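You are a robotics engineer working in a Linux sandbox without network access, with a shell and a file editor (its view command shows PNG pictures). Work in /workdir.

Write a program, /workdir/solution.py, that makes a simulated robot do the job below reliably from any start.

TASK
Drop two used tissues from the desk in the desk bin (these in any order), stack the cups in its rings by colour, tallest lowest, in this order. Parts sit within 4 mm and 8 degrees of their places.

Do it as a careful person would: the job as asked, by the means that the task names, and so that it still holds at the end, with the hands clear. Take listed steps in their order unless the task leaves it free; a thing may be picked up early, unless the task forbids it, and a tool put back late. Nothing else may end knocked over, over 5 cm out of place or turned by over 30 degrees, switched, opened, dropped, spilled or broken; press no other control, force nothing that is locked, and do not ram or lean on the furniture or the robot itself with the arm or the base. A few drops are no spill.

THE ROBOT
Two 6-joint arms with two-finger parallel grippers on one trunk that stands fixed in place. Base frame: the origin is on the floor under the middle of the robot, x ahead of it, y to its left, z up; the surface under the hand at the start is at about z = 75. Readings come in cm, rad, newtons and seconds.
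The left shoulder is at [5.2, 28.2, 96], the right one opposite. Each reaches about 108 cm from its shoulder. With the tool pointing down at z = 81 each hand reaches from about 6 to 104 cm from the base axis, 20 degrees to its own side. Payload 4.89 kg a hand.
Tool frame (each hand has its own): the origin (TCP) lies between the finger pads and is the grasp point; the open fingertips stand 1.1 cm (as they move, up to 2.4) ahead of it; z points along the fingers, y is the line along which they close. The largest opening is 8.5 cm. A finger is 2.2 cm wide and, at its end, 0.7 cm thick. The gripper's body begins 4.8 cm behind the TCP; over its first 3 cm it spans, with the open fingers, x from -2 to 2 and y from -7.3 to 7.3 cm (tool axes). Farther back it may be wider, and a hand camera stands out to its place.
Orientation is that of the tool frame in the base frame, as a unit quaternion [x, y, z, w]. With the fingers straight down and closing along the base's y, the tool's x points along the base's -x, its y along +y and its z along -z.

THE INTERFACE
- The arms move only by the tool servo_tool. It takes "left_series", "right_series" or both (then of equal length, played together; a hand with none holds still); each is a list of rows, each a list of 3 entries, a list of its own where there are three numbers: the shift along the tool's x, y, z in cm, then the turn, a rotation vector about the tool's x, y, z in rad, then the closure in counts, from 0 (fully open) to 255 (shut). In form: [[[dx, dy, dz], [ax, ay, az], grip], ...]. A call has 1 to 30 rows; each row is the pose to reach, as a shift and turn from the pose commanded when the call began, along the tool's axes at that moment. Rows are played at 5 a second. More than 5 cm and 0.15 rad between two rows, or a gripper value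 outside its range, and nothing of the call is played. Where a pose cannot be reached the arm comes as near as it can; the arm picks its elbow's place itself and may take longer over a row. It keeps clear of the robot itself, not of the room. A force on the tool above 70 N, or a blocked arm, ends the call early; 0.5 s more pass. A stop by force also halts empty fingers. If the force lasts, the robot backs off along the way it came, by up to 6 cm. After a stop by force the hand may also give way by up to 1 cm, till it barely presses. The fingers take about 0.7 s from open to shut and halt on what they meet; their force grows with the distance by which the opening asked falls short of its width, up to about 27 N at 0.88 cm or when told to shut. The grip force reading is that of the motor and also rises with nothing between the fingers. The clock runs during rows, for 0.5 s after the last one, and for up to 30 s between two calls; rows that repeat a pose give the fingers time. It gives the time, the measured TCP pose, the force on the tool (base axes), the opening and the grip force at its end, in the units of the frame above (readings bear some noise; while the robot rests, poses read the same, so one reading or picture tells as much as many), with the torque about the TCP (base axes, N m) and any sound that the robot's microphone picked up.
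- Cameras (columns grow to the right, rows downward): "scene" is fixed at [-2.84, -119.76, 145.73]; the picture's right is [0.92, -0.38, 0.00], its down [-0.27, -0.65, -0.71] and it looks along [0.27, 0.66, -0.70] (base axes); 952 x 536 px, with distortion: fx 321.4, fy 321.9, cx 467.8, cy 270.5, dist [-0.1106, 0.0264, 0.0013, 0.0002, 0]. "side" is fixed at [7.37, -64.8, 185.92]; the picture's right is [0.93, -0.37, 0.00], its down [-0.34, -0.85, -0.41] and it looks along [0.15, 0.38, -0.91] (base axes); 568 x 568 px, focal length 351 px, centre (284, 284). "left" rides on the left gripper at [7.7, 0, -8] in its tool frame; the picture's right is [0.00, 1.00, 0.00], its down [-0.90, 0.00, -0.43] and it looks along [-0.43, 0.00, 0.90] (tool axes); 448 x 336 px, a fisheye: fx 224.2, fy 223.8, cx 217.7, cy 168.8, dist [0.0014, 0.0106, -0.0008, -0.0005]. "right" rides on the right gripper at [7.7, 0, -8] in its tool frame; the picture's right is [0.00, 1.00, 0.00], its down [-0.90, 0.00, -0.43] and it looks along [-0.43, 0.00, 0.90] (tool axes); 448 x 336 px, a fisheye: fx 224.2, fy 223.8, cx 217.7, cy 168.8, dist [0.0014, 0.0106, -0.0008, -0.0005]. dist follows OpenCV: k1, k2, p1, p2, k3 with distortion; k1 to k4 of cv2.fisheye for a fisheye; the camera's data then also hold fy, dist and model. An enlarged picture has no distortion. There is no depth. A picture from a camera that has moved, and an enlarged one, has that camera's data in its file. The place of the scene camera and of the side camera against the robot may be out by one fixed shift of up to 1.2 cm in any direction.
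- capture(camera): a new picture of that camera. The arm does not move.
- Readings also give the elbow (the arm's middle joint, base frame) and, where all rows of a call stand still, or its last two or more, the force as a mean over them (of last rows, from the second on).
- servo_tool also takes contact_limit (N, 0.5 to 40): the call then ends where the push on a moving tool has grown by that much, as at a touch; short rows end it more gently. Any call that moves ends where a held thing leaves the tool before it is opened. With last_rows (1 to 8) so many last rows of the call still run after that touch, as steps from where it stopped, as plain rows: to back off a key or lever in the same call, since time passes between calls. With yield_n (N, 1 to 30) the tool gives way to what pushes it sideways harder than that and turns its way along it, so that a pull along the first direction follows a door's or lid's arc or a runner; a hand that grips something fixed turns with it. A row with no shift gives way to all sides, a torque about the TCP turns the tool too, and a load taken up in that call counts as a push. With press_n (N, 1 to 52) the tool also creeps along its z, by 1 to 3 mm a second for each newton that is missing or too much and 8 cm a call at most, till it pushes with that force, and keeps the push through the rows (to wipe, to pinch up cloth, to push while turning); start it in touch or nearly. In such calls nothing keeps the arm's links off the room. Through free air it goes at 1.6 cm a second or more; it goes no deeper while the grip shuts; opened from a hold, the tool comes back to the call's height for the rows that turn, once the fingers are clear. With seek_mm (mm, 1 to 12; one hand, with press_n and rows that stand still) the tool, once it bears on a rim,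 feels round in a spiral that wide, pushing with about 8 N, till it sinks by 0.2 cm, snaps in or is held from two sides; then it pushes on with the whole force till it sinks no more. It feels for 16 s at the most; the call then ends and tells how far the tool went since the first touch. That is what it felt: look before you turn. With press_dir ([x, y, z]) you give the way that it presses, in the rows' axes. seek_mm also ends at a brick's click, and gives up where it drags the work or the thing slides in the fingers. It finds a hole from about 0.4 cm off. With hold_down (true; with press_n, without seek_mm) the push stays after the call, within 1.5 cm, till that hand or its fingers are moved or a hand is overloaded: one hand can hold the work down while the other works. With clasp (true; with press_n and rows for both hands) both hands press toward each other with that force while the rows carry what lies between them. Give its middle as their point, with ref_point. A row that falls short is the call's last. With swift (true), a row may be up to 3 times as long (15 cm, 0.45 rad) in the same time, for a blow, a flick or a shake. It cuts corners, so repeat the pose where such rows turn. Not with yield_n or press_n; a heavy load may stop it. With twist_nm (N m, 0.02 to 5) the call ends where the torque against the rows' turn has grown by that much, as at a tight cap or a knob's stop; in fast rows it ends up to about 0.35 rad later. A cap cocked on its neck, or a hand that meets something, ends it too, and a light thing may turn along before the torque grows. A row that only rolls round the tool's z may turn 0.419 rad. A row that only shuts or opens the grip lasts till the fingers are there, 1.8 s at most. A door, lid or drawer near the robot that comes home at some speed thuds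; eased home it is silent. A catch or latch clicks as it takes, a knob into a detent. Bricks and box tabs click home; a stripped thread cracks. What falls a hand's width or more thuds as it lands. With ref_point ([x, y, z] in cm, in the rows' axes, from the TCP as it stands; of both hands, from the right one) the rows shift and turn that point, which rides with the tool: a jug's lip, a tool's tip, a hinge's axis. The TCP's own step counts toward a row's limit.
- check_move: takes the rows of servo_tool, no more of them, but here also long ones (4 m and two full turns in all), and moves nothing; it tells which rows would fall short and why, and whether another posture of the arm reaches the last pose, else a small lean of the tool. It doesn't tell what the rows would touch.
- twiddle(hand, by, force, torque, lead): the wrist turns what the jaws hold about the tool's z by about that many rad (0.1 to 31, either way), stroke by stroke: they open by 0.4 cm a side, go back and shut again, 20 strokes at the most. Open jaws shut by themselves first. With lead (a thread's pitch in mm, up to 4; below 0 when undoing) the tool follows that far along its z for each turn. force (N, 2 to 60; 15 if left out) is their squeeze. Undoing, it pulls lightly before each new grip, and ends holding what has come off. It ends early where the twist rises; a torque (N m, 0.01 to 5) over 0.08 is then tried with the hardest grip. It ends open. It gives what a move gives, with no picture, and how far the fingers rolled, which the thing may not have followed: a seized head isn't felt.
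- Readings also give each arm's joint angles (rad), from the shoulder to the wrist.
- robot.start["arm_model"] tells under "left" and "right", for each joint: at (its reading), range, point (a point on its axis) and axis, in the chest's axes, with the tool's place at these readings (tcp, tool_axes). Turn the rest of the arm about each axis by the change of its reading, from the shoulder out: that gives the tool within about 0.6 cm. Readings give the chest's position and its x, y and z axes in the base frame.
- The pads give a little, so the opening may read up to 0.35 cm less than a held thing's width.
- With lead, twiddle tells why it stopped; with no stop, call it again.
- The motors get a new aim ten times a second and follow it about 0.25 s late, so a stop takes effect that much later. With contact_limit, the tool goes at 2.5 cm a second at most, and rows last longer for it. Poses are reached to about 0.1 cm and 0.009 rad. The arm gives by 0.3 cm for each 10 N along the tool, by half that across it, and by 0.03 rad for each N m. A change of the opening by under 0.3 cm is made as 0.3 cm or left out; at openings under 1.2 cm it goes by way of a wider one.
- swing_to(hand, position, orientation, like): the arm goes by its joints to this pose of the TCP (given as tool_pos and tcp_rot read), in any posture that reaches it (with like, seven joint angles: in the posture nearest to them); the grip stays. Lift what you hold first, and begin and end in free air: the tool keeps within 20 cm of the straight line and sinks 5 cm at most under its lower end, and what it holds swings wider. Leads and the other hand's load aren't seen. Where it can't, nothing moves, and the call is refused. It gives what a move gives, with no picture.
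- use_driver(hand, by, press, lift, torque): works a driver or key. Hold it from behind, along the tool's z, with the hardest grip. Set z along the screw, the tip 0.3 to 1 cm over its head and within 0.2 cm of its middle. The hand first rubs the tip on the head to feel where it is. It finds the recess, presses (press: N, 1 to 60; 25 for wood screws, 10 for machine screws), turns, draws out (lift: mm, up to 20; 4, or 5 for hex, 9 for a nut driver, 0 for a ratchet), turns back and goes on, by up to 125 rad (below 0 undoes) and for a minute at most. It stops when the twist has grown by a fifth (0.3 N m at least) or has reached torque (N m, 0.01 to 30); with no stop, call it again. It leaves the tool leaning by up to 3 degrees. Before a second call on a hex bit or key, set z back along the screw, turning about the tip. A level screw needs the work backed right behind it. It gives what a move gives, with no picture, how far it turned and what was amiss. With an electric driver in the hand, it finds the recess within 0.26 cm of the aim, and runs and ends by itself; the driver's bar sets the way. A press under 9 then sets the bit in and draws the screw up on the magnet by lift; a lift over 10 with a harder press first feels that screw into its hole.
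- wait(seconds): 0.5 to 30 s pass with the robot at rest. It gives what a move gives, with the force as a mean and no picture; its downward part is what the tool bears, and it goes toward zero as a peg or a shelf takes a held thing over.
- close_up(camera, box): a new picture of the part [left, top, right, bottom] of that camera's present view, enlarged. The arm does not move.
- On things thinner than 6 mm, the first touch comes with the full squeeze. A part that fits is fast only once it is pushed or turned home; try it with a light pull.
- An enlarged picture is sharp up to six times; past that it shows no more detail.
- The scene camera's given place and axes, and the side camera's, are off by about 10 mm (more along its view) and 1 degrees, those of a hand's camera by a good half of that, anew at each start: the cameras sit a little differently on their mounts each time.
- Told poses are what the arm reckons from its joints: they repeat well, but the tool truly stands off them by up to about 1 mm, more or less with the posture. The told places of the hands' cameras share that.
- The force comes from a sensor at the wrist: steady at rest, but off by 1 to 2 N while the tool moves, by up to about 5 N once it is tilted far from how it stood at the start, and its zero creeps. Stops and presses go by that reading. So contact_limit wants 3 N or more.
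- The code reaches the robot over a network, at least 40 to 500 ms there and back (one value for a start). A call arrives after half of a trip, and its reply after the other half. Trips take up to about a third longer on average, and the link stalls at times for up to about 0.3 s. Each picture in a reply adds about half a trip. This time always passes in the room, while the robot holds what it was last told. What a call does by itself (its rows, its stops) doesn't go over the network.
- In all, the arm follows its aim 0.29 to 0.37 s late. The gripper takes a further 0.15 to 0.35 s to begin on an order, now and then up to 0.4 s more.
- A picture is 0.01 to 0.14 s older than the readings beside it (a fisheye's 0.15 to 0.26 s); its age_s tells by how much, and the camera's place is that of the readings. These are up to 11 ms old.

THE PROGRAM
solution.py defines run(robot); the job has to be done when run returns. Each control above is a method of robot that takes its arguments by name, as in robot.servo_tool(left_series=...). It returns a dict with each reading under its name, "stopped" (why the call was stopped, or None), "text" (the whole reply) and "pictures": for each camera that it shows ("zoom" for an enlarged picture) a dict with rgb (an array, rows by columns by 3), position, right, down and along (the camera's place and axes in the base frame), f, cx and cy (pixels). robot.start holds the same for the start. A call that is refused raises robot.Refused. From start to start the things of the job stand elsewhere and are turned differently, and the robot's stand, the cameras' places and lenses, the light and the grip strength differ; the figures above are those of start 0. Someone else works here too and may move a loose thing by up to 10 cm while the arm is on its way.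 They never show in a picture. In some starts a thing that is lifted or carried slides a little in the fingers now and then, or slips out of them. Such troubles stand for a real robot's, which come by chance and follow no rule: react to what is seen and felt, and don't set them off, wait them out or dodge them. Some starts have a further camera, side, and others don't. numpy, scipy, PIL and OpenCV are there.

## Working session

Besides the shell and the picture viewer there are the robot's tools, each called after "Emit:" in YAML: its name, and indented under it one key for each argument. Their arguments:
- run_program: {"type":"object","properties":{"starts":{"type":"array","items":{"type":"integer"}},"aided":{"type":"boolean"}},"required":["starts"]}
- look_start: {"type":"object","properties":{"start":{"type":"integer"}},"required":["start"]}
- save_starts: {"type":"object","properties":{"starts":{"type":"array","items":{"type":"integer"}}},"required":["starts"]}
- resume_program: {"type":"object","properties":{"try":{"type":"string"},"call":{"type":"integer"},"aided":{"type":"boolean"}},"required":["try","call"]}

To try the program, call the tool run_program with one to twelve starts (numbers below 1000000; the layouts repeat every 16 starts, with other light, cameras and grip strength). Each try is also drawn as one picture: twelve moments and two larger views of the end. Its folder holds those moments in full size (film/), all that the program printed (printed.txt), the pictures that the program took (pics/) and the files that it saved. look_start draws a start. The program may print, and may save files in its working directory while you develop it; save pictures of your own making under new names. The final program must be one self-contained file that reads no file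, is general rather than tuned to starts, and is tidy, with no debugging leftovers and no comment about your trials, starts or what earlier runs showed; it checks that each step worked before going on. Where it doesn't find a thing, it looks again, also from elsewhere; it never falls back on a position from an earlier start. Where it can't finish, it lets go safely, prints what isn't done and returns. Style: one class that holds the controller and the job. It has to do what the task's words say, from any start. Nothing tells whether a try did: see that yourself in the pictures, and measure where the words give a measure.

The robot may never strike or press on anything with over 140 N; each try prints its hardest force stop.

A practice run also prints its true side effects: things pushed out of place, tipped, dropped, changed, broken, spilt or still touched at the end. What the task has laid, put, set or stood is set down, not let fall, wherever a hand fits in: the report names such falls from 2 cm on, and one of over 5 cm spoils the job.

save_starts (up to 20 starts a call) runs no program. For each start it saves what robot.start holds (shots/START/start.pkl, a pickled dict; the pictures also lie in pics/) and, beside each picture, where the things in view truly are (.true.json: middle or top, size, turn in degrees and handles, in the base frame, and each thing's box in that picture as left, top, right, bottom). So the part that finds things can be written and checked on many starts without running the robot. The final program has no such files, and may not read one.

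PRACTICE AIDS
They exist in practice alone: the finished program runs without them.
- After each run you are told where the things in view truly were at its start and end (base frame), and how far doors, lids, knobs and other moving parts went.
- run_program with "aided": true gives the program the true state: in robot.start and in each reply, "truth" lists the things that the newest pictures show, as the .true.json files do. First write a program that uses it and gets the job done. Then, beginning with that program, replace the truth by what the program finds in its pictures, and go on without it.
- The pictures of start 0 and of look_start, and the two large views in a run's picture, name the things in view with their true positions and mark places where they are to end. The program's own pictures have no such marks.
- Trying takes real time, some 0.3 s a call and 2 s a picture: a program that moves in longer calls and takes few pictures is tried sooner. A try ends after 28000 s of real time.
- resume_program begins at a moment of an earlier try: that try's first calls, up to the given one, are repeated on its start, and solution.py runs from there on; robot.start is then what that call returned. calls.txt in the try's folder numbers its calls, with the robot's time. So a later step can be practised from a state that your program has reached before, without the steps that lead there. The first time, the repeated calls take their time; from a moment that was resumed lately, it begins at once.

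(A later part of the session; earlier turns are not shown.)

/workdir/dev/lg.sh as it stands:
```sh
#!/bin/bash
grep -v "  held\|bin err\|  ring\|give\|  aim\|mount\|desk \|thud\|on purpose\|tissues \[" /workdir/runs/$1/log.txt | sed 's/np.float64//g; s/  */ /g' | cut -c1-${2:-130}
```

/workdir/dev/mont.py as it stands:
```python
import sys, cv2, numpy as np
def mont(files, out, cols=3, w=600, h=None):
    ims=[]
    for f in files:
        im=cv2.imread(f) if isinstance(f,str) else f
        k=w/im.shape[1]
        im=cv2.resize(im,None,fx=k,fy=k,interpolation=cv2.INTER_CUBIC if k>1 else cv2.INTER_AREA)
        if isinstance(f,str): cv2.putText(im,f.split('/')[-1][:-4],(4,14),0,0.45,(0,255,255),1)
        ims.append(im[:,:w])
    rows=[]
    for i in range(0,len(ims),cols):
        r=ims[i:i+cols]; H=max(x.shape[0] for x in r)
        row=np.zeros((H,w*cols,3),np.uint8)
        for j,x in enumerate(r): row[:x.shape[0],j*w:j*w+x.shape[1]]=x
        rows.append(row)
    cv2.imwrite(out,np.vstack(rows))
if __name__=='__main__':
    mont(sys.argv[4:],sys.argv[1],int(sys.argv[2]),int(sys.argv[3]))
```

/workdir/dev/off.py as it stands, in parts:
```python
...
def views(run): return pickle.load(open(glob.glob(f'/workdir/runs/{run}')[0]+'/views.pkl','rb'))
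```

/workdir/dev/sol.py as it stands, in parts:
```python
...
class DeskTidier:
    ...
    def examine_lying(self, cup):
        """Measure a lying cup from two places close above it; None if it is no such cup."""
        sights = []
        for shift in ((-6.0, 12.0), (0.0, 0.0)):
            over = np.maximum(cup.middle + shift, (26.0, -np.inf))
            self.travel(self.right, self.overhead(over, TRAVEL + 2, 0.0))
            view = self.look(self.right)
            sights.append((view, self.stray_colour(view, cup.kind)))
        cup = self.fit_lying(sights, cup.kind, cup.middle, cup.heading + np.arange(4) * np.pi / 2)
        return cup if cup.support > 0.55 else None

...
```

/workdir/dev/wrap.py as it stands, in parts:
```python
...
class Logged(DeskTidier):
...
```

```bash
cd /workdir; sed -n 780,1104p dev/sol.py
```

```text
        if self.is_tissue(self.sample(view, view.tint, self.grid(pose, 2.0, 0.3, DESK + 1.5))).mean() < 0.6:
            raise RuntimeError('a tissue is no longer under the hand')
        self.move(arm, pose, **GENTLY)
        self.grip(arm, 255, rows=5)
        self.move(arm, self.at_height(pose, TRAVEL), step=2.0)
        if not self.holds_tissue():
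            raise RuntimeError('the fingers did not get the tissue')

    def drop_tissue(self, shift):
        """Lower the held tissue into the box, shift cm from its middle, and let it go."""
        arm = self.left
        self.travel(arm, self.overhead(self.bin.centre, TRAVEL + 6, 0.0))
        box = self.find_box(self.look(arm), self.bin.centre, 12.0)
        if box is not None:
            turned = (box.yaw - self.bin.yaw + np.pi / 4) % (np.pi / 2) - np.pi / 4
            self.place_bin(box.centre, self.bin.yaw + turned)
        pose = np.r_[self.bin.centre + (0, shift), BOX_TOP - 1.0, 0, 0, 0]
        if not self.travel(arm, self.at_height(pose, TRAVEL)):
            raise RuntimeError('the left hand does not get over the bin')
        if not self.holds_tissue():
            raise RuntimeError('the tissue slipped out of the fingers')
        self.move(arm, self.at_height(pose, BOX_TOP + 5), step=1.5)
        self.move(arm, pose, **GENTLY)
        self.grip(arm, 60, rows=5)
        self.rise(arm)

    def clear_tissue(self):
        """Drop one more tissue in the bin. Tells whether none was left on the desk."""
        arm = self.left
        if self.bin is None:
            self.find_bin(arm, [TISSUE_VANTAGE, (42, 18), (52, 8)])
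        tissues = self.find_tissues(self.overview(arm, TISSUE_VANTAGE))
        if tissues:
            self.pick_tissue(tissues[0])
            self.drop_tissue(1.5 if self.dropped else -1.5)
            self.dropped += 1
        return not tissues

    def free_left(self):
        """After a setback: lift the open hand clear, and forget where the bin was."""
        self.bin = None
        self.grip(self.left, 0, rows=4)
        self.rise(self.left)

    # ------------------------------------------------------------------ the cups

    def see_held(self, view):
        """Measure the held cup's rim in the tool frame; a cup that is gone is a setback."""
        arm, held = self.right, self.held
        guesses = []
        for pitch in (0.0, 0.17, -0.17, 0.35, -0.35, 0.55, -0.55):
            axes = arm.axes @ Rotation.from_rotvec([0, pitch, 0]).as_matrix()
            guesses += [(arm.pose[:3] + axes @ (held.centre - slide * held.axis), axes @ held.axis)
                        for slide in (0.0, 0.8, -0.8, 1.6, -1.6)]
        rim = self.best_rim(view, guesses, held.kind.radius, held.give)
        if rim is None or np.linalg.norm(rim.centre - arm.pose[:3]) > 2.8:
            self.held = None
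            raise RuntimeError(f'the {held.kind.name} slipped out of the fingers')
        shift, tip = (rim.centre - arm.pose[:3]) @ arm.axes - held.centre, rim.axis @ arm.axes - held.axis
        trust = 1.0 if np.linalg.norm(shift - held.kind.height * tip) > 0.35 else 0.5
        held.centre, held.axis = held.centre + trust * shift, held.axis + trust * tip

    def upright(self, centre, yaw):
        """The pose that holds the held cup upright with the middle of its rim at centre."""
        pose = np.r_[centre, yaw, self.turn(self.held.axis, -UP)[:2]]
        pose[:3] -= self.attitude(pose) @ self.held.centre
        return pose

    def carry(self, goal, skip=None):
        """Take the held cup to a pose or above it, just clear of what stands on the way."""
        arm, posts = self.right, self.posts(skip)
        for _ in range(4):
            hang = self.held.kind.height + max(self.held.centre[2], 0) + 2.0
            path = np.array([arm.pose] + self.between(arm.pose, goal, 1.0, 0.08))
            gaps = np.hypot(path[:, :1] - posts[:, 0], path[:, 1:2] - posts[:, 1]) - posts[:, 2]
            least = np.maximum(np.where(gaps < self.held.kind.radius + 1.2, posts[:, 3], DESK + 0.8).max(1) + hang,
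                               np.where(gaps < 12.0, posts[:, 3], DESK).max(1) + 4.0)
            least[-1] = max(least[-1], goal[2])
            steps = np.arange(len(path))
            path[:, 2] = (least - 1.5 * abs(steps[:, None] - steps).clip(1) + 1.5).max(1)
            path = np.vstack([path[:-1:2], path[-1]])
            arrived = self.move(arm, *path, step=3.0)
            view = self.look(arm)
            self.see_held(view)
            if arrived:
                return view
        raise RuntimeError('the right hand does not get to where the cup should go')

    def room_for(self, kind, poses, skip=None):
        """The best of some poses for fingers that open and close round a kind of cup, or None."""
        return self.choose(self.right, poses, (8.5 - kind.approach / 30, 2 * kind.radius - 0.5), skip)

    def approach(self, cup, pose):
        """Bring the open fingers to a pose round a cup's rim, following the rim on the way down."""
        arm, kind = self.right, cup.kind
        grasp, standing = pose[:3] - cup.centre, cup.axis[2] > 0.999
        self.grip(arm, kind.approach)
        if not self.travel(arm, self.at_height(pose, max(pose[2] + 9, 94.0 if standing else 0))):
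            raise RuntimeError(f'the right hand does not get over the {kind.name}')
        for over, shift in ((4.0, 1.4), (0.0, 0.6), (None, 0.6)):
            view = self.look(arm)
            rim = (self.fit_circle(view, cup.centre, UP, kind.radius) if standing else
                   self.best_rim(view, [(cup.centre + off, cup.axis) for off in NUDGES], kind.radius, 0.0))
            if rim is None or rim.support < 0.45 or np.linalg.norm(rim.centre - cup.centre) > shift:
                raise RuntimeError(f'the {kind.name} is no longer where it was')
            cup.centre = rim.centre
            if over is not None:
                pose[:3] = cup.centre + grasp + over * UP
                if not self.move(arm, pose, **(dict(step=1.5) if over else GENTLY)):
                    raise RuntimeError(f'the fingers do not get round the {kind.name}')

    def take(self, cup, spot):
        """Close gently on the cup between the fingers; spot is where it may be stood on the desk.

        How far the fingers bend the rim in is found here, while the cup is still where it was seen.
        """
        arm, kind = self.right, cup.kind
        for counts in kind.squeeze:
            self.grip(arm, counts)
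        self.cups = [other for other in self.cups if other is not cup]
        view, misses = self.look(arm), {0.25: 1.0}
        for give in np.arange(0.1, 0.41, 0.02):
            rim = self.fit_circle(view, cup.centre, cup.axis, kind.radius, give)
            if rim:
                foot = rim.centre - cup.centre - kind.height * (rim.axis - cup.axis)
                misses[give] = abs(foot @ np.cross(cup.axis, arm.axes[:, 1]))
        self.held = Record(kind=kind, centre=(cup.centre - arm.pose[:3]) @ arm.axes, axis=cup.axis @ arm.axes,
                           give=min(misses, key=misses.get), home=np.r_[spot, DESK + kind.height])
        self.see_held(view)

    def aim(self, view, ring):
        """Where a ring, or the top cup in it, shows past the held cup."""
        z, radius = (ring.rim.centre[2], ring.cups[0].radius) if ring.rim else (ring.top, ring.radius)
        edge = self.fit_circle(view, np.r_[ring.centre, z], UP, radius, outer=not ring.rim)
        if edge and edge.support > 0.3 and abs(edge.centre[2] - z) < 1.8:
            spot = self.at_level(view, edge.centre, z)[:2]
            if np.linalg.norm(spot - ring.centre) < 0.8:
                return spot
        raise RuntimeError(f'the {ring.colour} ring is not as it was')

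    def set_down(self, centre, ring=None):
        """Stand the held cup with its rim at centre, in a ring or on the desk, and let go once it is there."""
        arm, kind = self.right, self.held.kind
        pose = self.room_for(kind, [self.upright(centre, yaw) for yaw in self.yaws(arm, centre)], ring)
        if pose is None:
            raise RuntimeError(f'there is no room to set the {kind.name} down')
        hover = max(ring.rim.centre[2] if ring.rim else 0, ring.top) + 3.5 if ring else DESK + 2.5
        for _ in range(3):
            view = self.carry(self.upright(np.r_[centre[:2], hover + kind.height], pose[3]), ring)
            if ring:
                centre[:2] = self.aim(view, ring)
            pose = self.upright(centre, pose[3])
            self.move(arm, self.at_height(pose, arm.pose[2]), step=1.0)
            self.move(arm, pose, **GENTLY)
            self.see_held(self.look(arm))
            miss = arm.pose[:3] + arm.axes @ self.held.centre - centre
            if (np.linalg.norm(miss[:2]) < (0.5 if ring else 1.5) and miss[2] < 1.0
                    and (arm.axes @ self.held.axis)[2] > 0.99):
                return self.let_go(kind)
            self.move(arm, self.at_height(arm.pose, pose[2] + hover + kind.height - centre[2]), step=1.0)
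        raise RuntimeError(f'the {kind.name} does not go down into its place')

    def let_go(self, kind):
        arm = self.right
        self.grip(arm, kind.release, rows=4)
        self.held = None
        self.move(arm, self.at_height(arm.pose, arm.pose[2] + 6), step=1.0)

    def stack(self, cup, ring):
        """Take a standing cup and put it in a ring, or in the top cup there."""
        kind, level = cup.kind, ring.level
        point = cup.centre - kind.depth * UP
        pose = self.room_for(kind, [np.r_[point, yaw, 0, lean] for lean in LEANS
                                    for yaw in self.yaws(self.right, point)], cup)
        if pose is None:
            raise RuntimeError(f'there is no room to take the {kind.name}')
        self.approach(cup, pose)
        self.take(cup, cup.centre[:2])
        self.set_down(np.r_[ring.centre, ring.rim.centre[2] + ring.step if level else self.seat(ring, 0) + 0.1], ring)
        self.inspect(ring, self.right.pose[3])
        if ring.level != level + 1:
            raise RuntimeError(f'the {kind.name} did not stay in its ring')

    def lying_grasps(self, cup, sides, leans):
        """Poses round a lying cup's rim. Side pi has the camera toward the opening, side 0 toward the base."""
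        point = cup.centre - 0.4 * cup.axis
        low, high = self.yaws(self.right, point)[[0, -1]]
        yaws = (cup.heading + np.array(sides) - low) % (2 * np.pi) + low
        return [np.r_[point, yaw, 0, lean] for yaw in yaws[yaws < high] for lean in leans]

    def stand_up(self, cup):
        """Take a lying cup with the hand leaning toward its opening, and stand it on the bare desk."""
        if self.spare is None:
            raise RuntimeError('there is no bare spot on the desk')
        pose = self.room_for(cup.kind, self.lying_grasps(cup, [np.pi], SLANTS), cup)
        if pose is None:
            return self.turn_round(cup)
        self.approach(cup, pose)
        self.take(cup, self.spare)
        self.move(self.right, self.at_height(self.right.pose, TRAVEL - 2), step=1.5)
        self.move(self.right, self.upright(self.right.pose[:3], self.right.pose[3]))
        self.see_held(self.look(self.right))
        self.set_down(self.held.home)

    def turn_round(self, cup):
        """Take a lying cup from above and lay it on the bare desk so that a leaning hand gets at it."""
        arm, kind = self.right, cup.kind
        pose = self.room_for(kind, self.lying_grasps(cup, [0, np.pi], (0, 0.25, -0.25)), cup)
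        if pose is None:
            raise RuntimeError(f'there is no room to take the fallen {kind.name}')
        side, slants = pose[3] - cup.heading, []
        for heading in np.arange(0, 2 * np.pi, 0.2):
            axis = np.array([np.cos(heading), np.sin(heading), 0])
            laid = Record(heading=heading, axis=axis,
                          centre=np.r_[self.spare, DESK + kind.radius + 0.4] + axis * kind.height / 2)
            if self.lying_grasps(laid, [side], [0]):
                slants += self.lying_grasps(laid, [np.pi], SLANTS[-1:])
        slant = self.room_for(kind, slants, cup)
        if slant is None:
            raise RuntimeError(f'there is no room to lay the {kind.name} down')
        low = self.yaws(arm, slant)[0]
        goal = np.r_[slant[:3], (slant[3] - np.pi + side - low) % (2 * np.pi) + low, pose[4:]]
        self.grip(arm, kind.approach)
        if not (self.travel(arm, self.at_height(pose, pose[2] + 6)) and self.move(arm, pose, **GENTLY)):
            raise RuntimeError(f'the fingers do not get round the fallen {kind.name}')
        for counts in kind.squeeze:
            self.grip(arm, counts)
        clear = self.posts(cup)[:, 3].max() + kind.height + 2
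        for stop in (self.at_height(pose, clear), self.at_height(goal, clear), self.at_height(goal, goal[2] + 4)):
            self.move(arm, stop, step=2.0) or self.move(arm, stop, step=2.0)
        self.move(arm, goal, **GENTLY)
        self.let_go(kind)

    def missing(self):
        """The kinds of the cups that are neither in a ring nor known on the desk."""
        kinds = [kind for ring in self.rings for kind in ring.cups[ring.level:]]
        for cup in self.cups:
            if cup.kind in kinds:
                kinds.remove(cup.kind)
        return kinds

    def survey_cups(self):
        """Look from one place after another till all cups are accounted for."""
        self.cups, views, examined = [], [], []
        for vantage in self.vantages(CUP_VANTAGE):
            views.append(self.overview(self.right, vantage))
            self.cups += [cup for cup in self.scan_cups(views[-1])
                          if all(np.linalg.norm((cup.centre - other.centre)[:2]) > 4 for other in self.cups)]
            for cup in [cup for kind in self.missing()[:1] for cup in self.spot_lying(views[-1], kind)]:
                if cup.kind in self.missing() and all(np.linalg.norm(cup.middle - p) > 3 for p in examined):
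                    examined.append(cup.middle)
                    self.cups += filter(None, [self.examine_lying(cup)])
            if not self.missing():
                break
        self.spare = self.bare_spot(views[0])

    def fill(self, ring):
        """Stand up a ring's next cup if it has fallen, or else stack it. Tells whether the ring was full."""
        if not self.calibrated:
            self.calibrate()
        if not self.measured:
            self.measure_bin()
        if ring.level >= len(ring.cups):
            return True
        self.survey_cups()
        kind = ring.cups[ring.level]
        cups = [cup for cup in self.cups if cup.kind is kind]
        if not cups:
            raise RuntimeError(f'no {kind.name} is to be seen')
        cup = min(cups, key=lambda cup: (cup.axis[2], np.linalg.norm(cup.centre[:2] - self.bin.centre)))
        if cup.axis[2] < 0.999:
            self.stand_up(cup)
        else:
            self.stack(cup, ring)
        return False

    def free_right(self):
        """After a setback: stand a held cup on the desk and lift the open hand clear."""
        arm, self.measured = self.right, False
        if self.held is not None:
            with suppress(RuntimeError):
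                self.set_down(self.held.home)
        self.held = None
        self.grip(arm, BROWN['approach'] if arm.counts > WHITE['squeeze'][-1] else 0, rows=4)
        self.rise(arm)

    # ------------------------------------------------------------------ the job

    @staticmethod
    def report(setback):
        print(f'Setback: {setback}.')

    def persist(self, step, recover, tries):
        """Repeat a step till it tells that nothing is left to do. Tells whether it came to that."""
        for _ in range(tries):
            if self.knocks >= 3:
                break
            try:
                if step():
                    return True
            except (RuntimeError, self.robot.Refused) as setback:
                self.report(setback)
                with suppress(RuntimeError, self.robot.Refused):
                    recover()
        return False

    def tidy_tissues(self):
        self.persist(lambda: self.travel(self.right, np.r_[CUP_VANTAGE, OVERVIEW, 0, 0, 0]), self.free_right, 2)
        return self.persist(self.clear_tissue, self.free_left, 10) and self.dropped >= 2

    def run(self):
        undone = []
        if not self.tidy_tissues():
            undone.append('the tissues are not both in the bin')
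        self.persist(lambda: self.travel(self.left, PARKED), self.free_left, 2)
        for ring in self.rings:
            if not self.persist(lambda: self.fill(ring), self.free_right, len(ring.cups) + 10):
                undone.append(f'the {ring.colour} ring holds {ring.level} of its {len(ring.cups)} cups')
        with suppress(RuntimeError, self.robot.Refused):
            self.rise(self.right, OVERVIEW)
        print('Not done: ' + '; '.join(undone) + '.' if undone else 'Done.')


def run(robot):
    DeskTidier(robot).run()
```

```bash
cd /workdir; dev/lg.sh 014_start1 150 | head -50
```

```text
#26 t49 pose [48.6 -8.6 85.7] [1. 0. 0.] gap 2.69
#34 t62 TAKE tall cup [48.65 -8.54 86.44]
#41 t79 DROP tall cup [ 49.79 -21.09 94.4 ]
#54 t104 spot tall cup [([45.3, -35.2], 0.81), ([74.3, -1.1], 0.63)] [([45.3, -35.2, 78.1], 85)]
#58 t110 lying [ 45.5 -35.12 78.37] head 260 tilt 87 0.91 err [0.2 0.08 0.27] 85
#58 t110 STAND UP [57.5 -7.47]
#59 t110 pose [ 44.6 -40.3 78.7] [ 80. 0. -26.] gap 3.59
#67 t126 TAKE tall cup [ 44.44 -40.68 78.2 ]
#75 t141 pose [57.4 -7.2 86.3] [48. 14. 46.] gap 3.26
 # 80 t 154.9 ['stopped in row 8 (right hand): the held thing left the tool; the commanded pose is now the']
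#88 t168 pose [59.3 -7.7 85.8] [1. 0. 0.] gap 8.0
#96 t182 TAKE tall cup [59.38 -7.63 86.42]
#101 t187 pose [31.6 25.3 86.7] [-54. -0. -0.] gap 1.67
 # 102 t 189.5 ['stopped in row 1 (right hand): the held thing left the tool; the commanded pose is now the']
#119 t223 pose [ 30.7 -20.9 83.7] [-2. 0. 0.] gap 4.89
#127 t237 TAKE short cup [ 30.76 -20.89 84.51]
#134 t254 DROP short cup [ 51.62 -25.73 92.48]
#147 t279 spot short cup [([51.3, -23.5], 0.88), ([74.2, -1.1], 0.68)] [([51.3, -23.6, 78.1], 84)]
#151 t286 lying [ 51.3 -23.35 78.79] head 98 tilt 82 0.75 err [0. 0.25 0.69] 84
#151 t286 STAND UP [58. -4.97]
#151 t286 TURN ROUND [58. -4.97]
#151 t286 SETBACK there is no room to take the fallen short cup
#162 t307 spot short cup [([51.3, -23.6], 0.89), ([74.3, -1.3], 0.67)] [([51.3, -23.6, 78.1], 84)]
#166 t313 lying [ 51.33 -23.45 78.48] head 98 tilt 78 0.78 err [0.03 0.15 0.38] 84
#166 t313 STAND UP [58. -5.97]
#166 t313 TURN ROUND [58. -5.97]
#166 t313 SETBACK there is no room to take the fallen short cup
#177 t334 spot short cup [([51.4, -23.6], 0.88), ([73.6, -1.2], 0.66)] [([51.3, -23.6, 78.1], 84)]
#181 t341 lying [ 51.32 -23.46 78.44] head 98 tilt 78 0.78 err [0.02 0.14 0.34] 84
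#181 t341 STAND UP [58. -6.47]
#181 t341 TURN ROUND [58. -6.47]
#181 t341 SETBACK there is no room to take the fallen short cup
#192 t362 spot short cup [([51.3, -23.6], 0.9), ([74.4, -1.2], 0.66)] [([51.3, -23.6, 78.1], 84)]
#196 t368 lying [ 51.3 -23.47 78.47] head 98 tilt 78 0.79 err [0. 0.13 0.37] 84
#196 t368 STAND UP [58. -6.47]
#196 t368 TURN ROUND [58. -6.47]
#196 t368 SETBACK there is no room to take the fallen short cup
#207 t389 spot short cup [([51.4, -23.6], 0.88), ([74.7, -1.1], 0.69)] [([51.3, -23.6, 78.1], 84)]
#211 t396 lying [ 51.34 -23.51 78.49] head 98 tilt 78 0.77 err [0.04 0.09 0.39] 84
#211 t396 STAND UP [58. -6.47]
#211 t396 TURN ROUND [58. -6.47]
#211 t396 SETBACK there is no room to take the fallen short cup
#222 t417 spot short cup [([51.3, -23.6], 0.9), ([74.7, -0.9], 0.67)] [([51.3, -23.6, 78.1], 84)]
#226 t424 lying [ 51.31 -23.39 78.47] head 98 tilt 78 0.78 err [0.01 0.21 0.37] 84
#226 t424 STAND UP [58. -5.97]
#226 t424 TURN ROUND [58. -5.97]
#226 t424 SETBACK there is no room to take the fallen short cup
#237 t445 spot short cup [([51.4, -23.6], 0.89), ([72.5, -0.6], 0.62)] [([51.3, -23.6, 78.1], 84)]
#241 t451 lying [ 51.31 -23.44 78.33] head 98 tilt 78 0.76 err [0.01 0.16 0.23] 84
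#241 t451 STAND UP [58. -5.97]
```

```bash
cd /workdir; dev/lg.sh 014_start6 130 | head -70; cat dev/off.py
```

```text
#26 t45 pose [ 44.9 -14.3 85.7] [-2. 0. 0.] gap 2.76
#34 t57 TAKE tall cup [ 44.93 -14.31 86.44]
#41 t70 DROP tall cup [ 32.91 -12.95 94.4 ]
#54 t90 spot tall cup [] [([35.2, -12.1, 81.2], 33)]
#56 t92 spot tall cup [([68.2, -2.1], 0.5)] [([35.2, -12.1, 81.2], 33)]
#60 t100 lying None
#62 t104 spot tall cup [([34.5, -11.0], 0.65), ([74.2, 0.8], 0.55)] [([35.2, -12.1, 81.2], 33)]
#66 t111 lying None
 # 67 t 116.0 ['right hand out of reach, approached as far as the arm can: row 14 (row 14: joint 3 at its ']
 # 68 t 116.9 ['right hand out of reach, approached as far as the arm can: row 1 (row 1: joint 3 at its en']
#71 t120 lying None
#73 t127 spot tall cup [([72.1, -19.4], 0.61), ([35.3, -8.8], 0.59)] [([35.2, -12.1, 81.2], 33)]
#77 t135 lying None
#79 t140 spot tall cup [([37.0, 33.5], 0.6), ([55.8, 26.9], 0.54), ([27.9, 35.5], 0.51)] [([35.2, -12.1, 81.2], 33)]
 # 80 t 145.2 ['right hand out of reach, approached as far as the arm can: row 15 (row 15: joint 3 at its ']
 # 81 t 146.1 ['right hand out of reach, approached as far as the arm can: row 1 (row 1: joint 3 at its en']
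#84 t148 lying None
 # 85 t 149.9 ['right hand out of reach, approached as far as the arm can: row 2 (row 2: joint 3 at its en']
 # 86 t 150.9 ['right hand out of reach, approached as far as the arm can: row 1 (row 1: joint 3 at its en']
 # 88 t 152.2 ['right hand out of reach, approached as far as the arm can: row 2 (row 2: joint 3 at its en']
#90 t153 lying [55.94 28.11 78.13] head 247 tilt 86 0.58 err [20.74 40.21 -3.07] 33
#90 t153 STAND UP [ 49.5 -41.02]
#90 t153 TURN ROUND [ 49.5 -41.02]
#91 t153 pose [53.9 23.2 78.5] [67. 0. 0.] gap 2.15
#93 t153 pose [ 45.6 -37.4 79.1] [-42. 0. -43.] gap 1.56
#110 t196 spot tall cup [] [([35.2, -12.1, 81.2], 33)]
#112 t198 spot tall cup [([73.1, -1.8], 0.54)] [([35.2, -12.1, 81.2], 33)]
#116 t206 lying None
#118 t211 spot tall cup [([34.8, -11.4], 0.64), ([74.1, 1.0], 0.53)] [([35.2, -12.1, 81.2], 33)]
#122 t218 lying None
 # 123 t 222.4 ['right hand out of reach, approached as far as the arm can: row 14 (row 14: joint 3 at its ']
 # 124 t 223.3 ['right hand out of reach, approached as far as the arm can: row 1 (row 1: joint 3 at its en']
#127 t226 lying None
#130 t233 spot tall cup [([72.5, -20.2], 0.66), ([35.4, -8.7], 0.62)] [([35.2, -12.1, 81.2], 33)]
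#134 t241 lying None
#136 t247 spot tall cup [([36.9, 33.4], 0.59)] [([35.2, -12.1, 81.2], 33)]
 # 137 t 251.8 ['right hand out of reach, approached as far as the arm can: row 15 (row 15: joint 3 at its ']
 # 138 t 252.7 ['right hand out of reach, approached as far as the arm can: row 1 (row 1: joint 3 at its en']
#141 t255 lying None
#144 t263 spot tall cup [([34.4, -9.3], 0.78)] [([35.2, -12.1, 81.2], 33)]
#146 t268 spot tall cup [([74.1, 3.3], 0.66), ([34.7, -13.2], 0.63), ([57.4, 22.6], 0.56)] [([35.2, -12.1, 81.2], 33)]
 # 147 t 272.2 ['right hand out of reach, approached as far as the arm can: row 11 (row 11: joint 3 at its ']
 # 148 t 273.1 ['right hand out of reach, approached as far as the arm can: row 1 (row 1: joint 3 at its en']
 # 150 t 274.8 ['right hand out of reach, approached as far as the arm can: row 3 (row 3: joint 3 at its en']
 # 151 t 275.7 ['right hand out of reach, approached as far as the arm can: row 1 (row 1: joint 3 at its en']
#152 t276 lying None
#154 t279 spot tall cup [([35.9, -16.3], 0.62), ([55.4, 27.4], 0.57), ([59.7, 32.7], 0.53), ([37.2, 33.5], 0.53)] [([35.2, -12.1, 
#158 t286 lying None
 # 159 t 290.9 ['right hand out of reach, approached as far as the arm can: row 17 (row 17: joint 3 at its ']
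 # 160 t 291.8 ['right hand out of reach, approached as far as the arm can: row 1 (row 1: joint 3 at its en']
#164 t294 lying [55.9 27.93 79.14] head 246 tilt 84 0.58 err [20.7 40.03 -2.06] 33
#164 t294 STAND UP [ 50.5 -41.02]
#164 t294 TURN ROUND [ 50.5 -41.02]
#165 t294 pose [53.8 23.1 79.7] [66. 0. 0.] gap 7.01
#167 t294 pose [ 46.6 -37.4 79.1] [-42. 0. -43.] gap 1.79
#184 t337 spot tall cup [([74.0, -2.9], 0.54)] [([35.2, -12.1, 81.2], 33)]
#188 t345 lying None
#190 t350 spot tall cup [([68.1, -1.9], 0.51)] [([35.2, -12.1, 81.2], 33)]
#194 t358 lying None
#196 t363 spot tall cup [([34.7, -11.0], 0.66), ([74.1, 1.1], 0.57)] [([35.2, -12.1, 81.2], 33)]
#200 t369 lying None
 # 201 t 373.6 ['right hand out of reach, approached as far as the arm can: row 14 (row 14: joint 3 at its ']
 # 202 t 374.5 ['right hand out of reach, approached as far as the arm can: row 1 (row 1: joint 3 at its en']
#205 t377 lying None
#207 t383 spot tall cup [([72.4, -20.1], 0.68), ([35.4, -8.7], 0.6)] [([35.2, -12.1, 81.2], 33)]
#211 t391 lying None
#213 t396 spot tall cup [([37.0, 33.2], 0.6), ([55.9, 27.0], 0.54)] [([35.2, -12.1, 81.2], 33)]
 # 214 t 401.3 ['right hand out of reach, approached as far as the arm can: row 15 (row 15: joint 3 at its ']
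 # 215 t 402.2 ['right hand out of reach, approached as far as the arm can: row 1 (row 1: joint 3 at its en']
#218 t404 lying None
import sys; sys.path.insert(0,'/workdir/dev')
import pickle, glob, json, time, numpy as np, cv2
import sol
from sol import *
from mont import mont
class Fake:
    def __init__(s, st): s.start = st
def load(run, tag, cam='right'):
    return pickle.load(open(glob.glob(f'{run}/snap*_{cam}_{tag}.pkl')[0], 'rb'))
def view(J, snap):
    arm = getattr(J, snap['cam']); J.note(snap['st']); return J.make_view(arm, snap['pic'])
np.set_printoptions(suppress=True,linewidth=200,precision=2)
ST=pickle.load(open('/workdir/shots/0/start.pkl','rb'))
def restore(v):
    J=DeskTidier(Fake(ST)); arm=getattr(J,v['cam']); arm.pose=v['pose'].copy(); arm.axes=v['axes']; arm.mount=v['mount']; arm.wood=v['wood']
    J.held=v['held'] and Record(**vars(v['held'])); J.bin=v['bin']; (J.front,J.left.edge,J.right.edge)=v['desk'] if isinstance(v['desk'],tuple) else (None,)*3; J.rings=v['rings']; J.cups=v.get('cups',[])
    K={k.name:k for k in (TALL,SHORT,COFFEE)}
    for r,R in zip(J.rings,RINGS): r.cups=R['cups']
    for c in J.cups+[J.held]*bool(J.held): c.kind=K[c.kind.name]
    return J,J.make_view(arm,v['pic'])
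def pix(J,view,P):
    place,axes=J.camera(view); l=(np.asarray(P)-place)@axes; r=np.hypot(l[...,0],l[...,1])+1e-9; a=np.arctan2(r,l[...,2])
    return view.middle+view.focal*l[...,:2]*(a*np.polyval([*view.lens[::-1],1],a*a)/r)[...,None]
def draw(J,view,sets,k=3,box=None):
    im=cv2.resize(view.rgb[...,::-1].astype(np.uint8),None,fx=k,fy=k,interpolation=cv2.INTER_CUBIC)
    for P,col in sets:
        for p in pix(J,view,P).reshape(-1,2): cv2.circle(im,tuple(int(round(x)) for x in (p+.5)*k-.5),1,col,-1)
    return im if box is None else im[box[1]*k:box[3]*k,box[0]*k:box[2]*k]
def views(run): return pickle.load(open(glob.glob(f'/workdir/runs/{run}')[0]+'/views.pkl','rb'))
```

```bash
cd /workdir; cat > dev/t1.py <<'E'
from off import *
out=[]
for run,ns in (('014_start1',(149,151)),('014_start6',(54,66,88,90))):
    V=views(run)
    for v in V:
        if v['n'] in ns or v['n']+1 in ns:
            print(run,v['n'],v['by'],[(t['name'],t['centre'],t['tilt']) for t in v['truth']])
            out.append(np.asarray(v['pic']['rgb'])[...,::-1])
print(len(out))
out=out[:6]
while len(out)<6: out.append(out[0]*0)
cv2.imwrite('/workdir/v/a.png',np.vstack([np.hstack(out[:3]),np.hstack(out[3:6])]))
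E
cd dev; python3 t1.py | cut -c1-400
```

```text
Traceback (most recent call last):
  File "/workdir/dev/t1.py", line 7, in <module>
    print(run,v['n'],v['by'],[(t['name'],t['centre'],t['tilt']) for t in v['truth']])
                                                     ~^^^^^^^^
KeyError: 'tilt'
```

View /workdir/v/a.png

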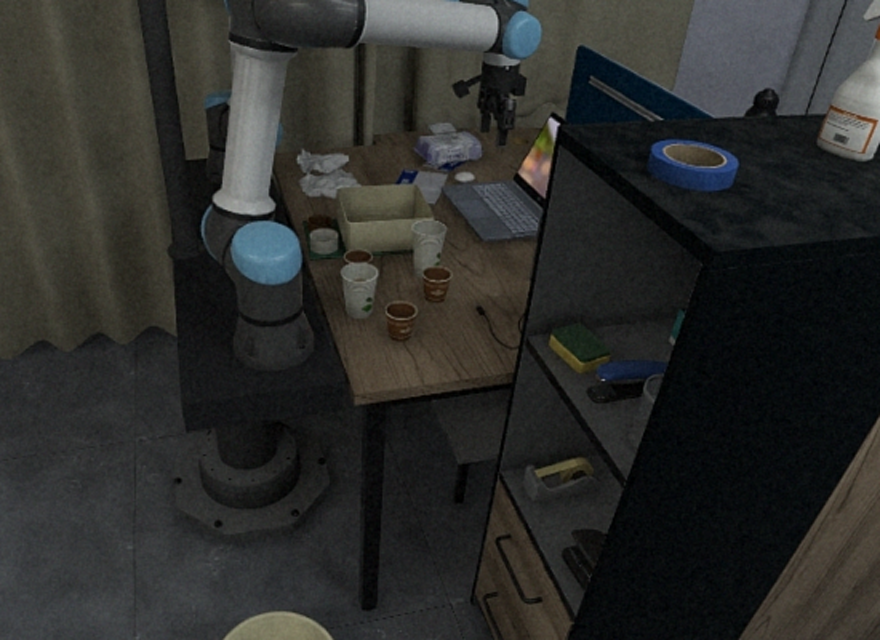

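```bash
cd /workdir/dev; sed -i "s/t\['tilt'\]) for t in v/t.get('tilt')) for t in v/" t1.py; python3 t1.py | cut -c1-420
```

```text
014_start1 149 ['examine_lying'] [('used tissue', [37.9, 41.3, 76.1], None), ('desk bin', [38.2, 15.2, 79.6], 0), ('used tissue', [39.0, 59.4, 76.1], None), ('tall used paper cup', [31.6, 25.4, 81.6], 0), ('short used paper cup', [51.3, -23.6, 78.1], 84), ('used coffee cup', [35.1, -7.9, 78.0], 0), ('used coffee cup', [46.5, -16.5, 78.0], 0), ('used coffee cup', [40.4, -31.0, 78.0], 0)]
014_start1 151 ['examine_lying'] [('used tissue', [37.9, 41.3, 76.1], None), ('desk bin', [38.2, 15.2, 79.6], 0), ('used tissue', [39.0, 59.4, 76.1], None), ('tall used paper cup', [31.6, 25.4, 81.6], 0), ('short used paper cup', [51.3, -23.6, 78.1], 84), ('used coffee cup', [35.1, -7.9, 78.0], 0), ('used coffee cup', [46.5, -16.5, 78.0], 0), ('used coffee cup', [40.4, -31.0, 78.0], 0)]
014_start6 54 ['overview'] [('used tissue', [32.9, 36.3, 76.1], None), ('desk bin', [35.4, 5.5, 79.6], 0), ('used tissue', [34.0, 54.4, 76.1], None), ('tall used paper cup', [35.2, -12.1, 81.2], 33), ('short used paper cup', [26.1, -26.8, 79.8], 0), ('used coffee cup', [28.7, -14.1, 78.0], 0), ('used coffee cup', [43.7, -24.9, 78.0], 0), ('used coffee cup', [32.3, -37.0, 78.0], 0)]
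014_start6 66 ['examine_lying'] [('used tissue', [32.9, 36.3, 76.1], None), ('desk bin', [35.4, 5.5, 79.6], 0), ('used tissue', [34.0, 54.4, 76.1], None), ('tall used paper cup', [35.2, -12.1, 81.2], 33), ('short used paper cup', [26.1, -26.8, 79.8], 0), ('used coffee cup', [28.7, -14.1, 78.0], 0), ('used coffee cup', [43.7, -24.9, 78.0], 0), ('used coffee cup', [32.3, -37.0, 78.0], 0)]
014_start6 87 ['examine_lying'] [('used tissue', [32.9, 36.3, 76.1], None), ('desk bin', [35.4, 5.5, 79.6], 0), ('used tissue', [34.0, 54.4, 76.1], None), ('tall used paper cup', [35.2, -12.1, 81.2], 33), ('short used paper cup', [26.1, -26.8, 79.8], 0), ('used coffee cup', [28.7, -14.1, 78.0], 0), ('used coffee cup', [43.7, -24.9, 78.0], 0), ('used coffee cup', [32.3, -37.0, 78.0], 0)]
014_start6 90 ['examine_lying'] [('used tissue', [32.9, 36.3, 76.1], None), ('desk bin', [35.4, 5.5, 79.6], 0), ('used tissue', [34.0, 54.4, 76.1], None), ('tall used paper cup', [35.2, -12.1, 81.2], 33), ('short used paper cup', [26.1, -26.8, 79.8], 0), ('used coffee cup', [28.7, -14.1, 78.0], 0), ('used coffee cup', [43.7, -24.9, 78.0], 0), ('used coffee cup', [32.3, -37.0, 78.0], 0)]
6
```

View /workdir/v/a.png

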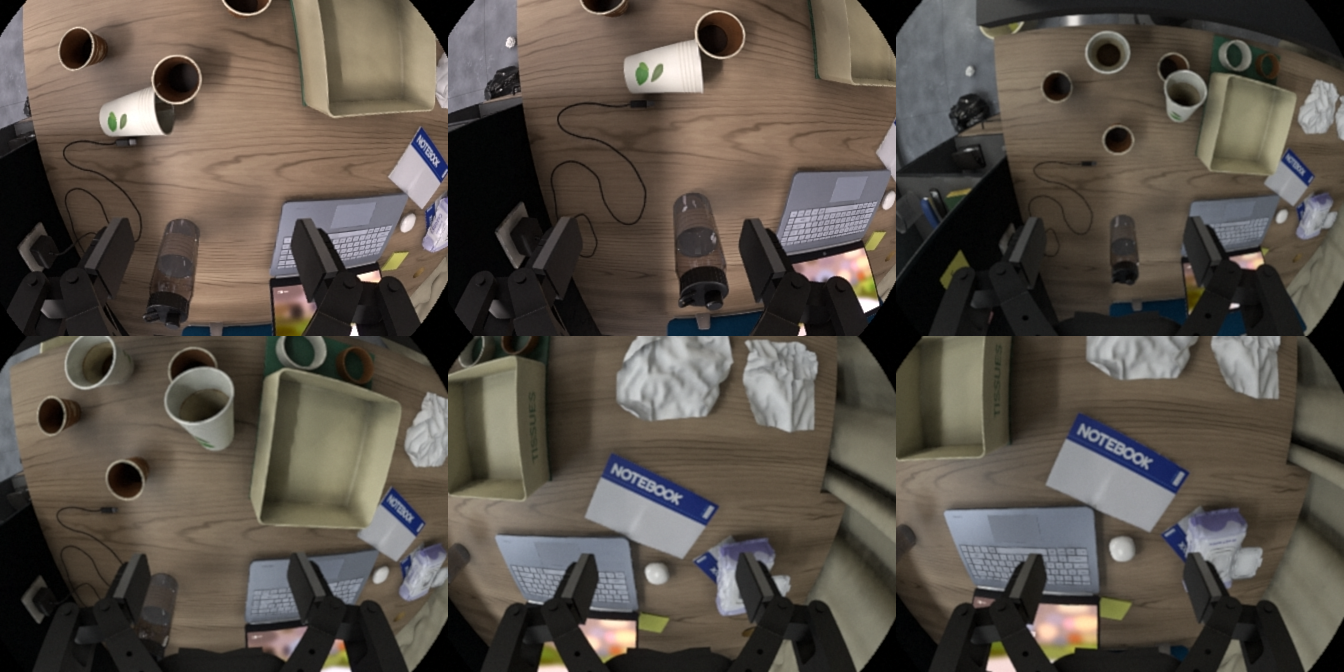

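```bash
cd /workdir; sed -i 's/return cup if cup.support > 0.55 else None/return cup if cup.support > 0.66 else None/' dev/sol.py; cat > solution.py <<'E'
import sys; sys.path.insert(0,'/workdir/dev')
from wrap import Logged, Dropper
def run(robot): Logged(robot).run()
E
```

```text
(no output)
```

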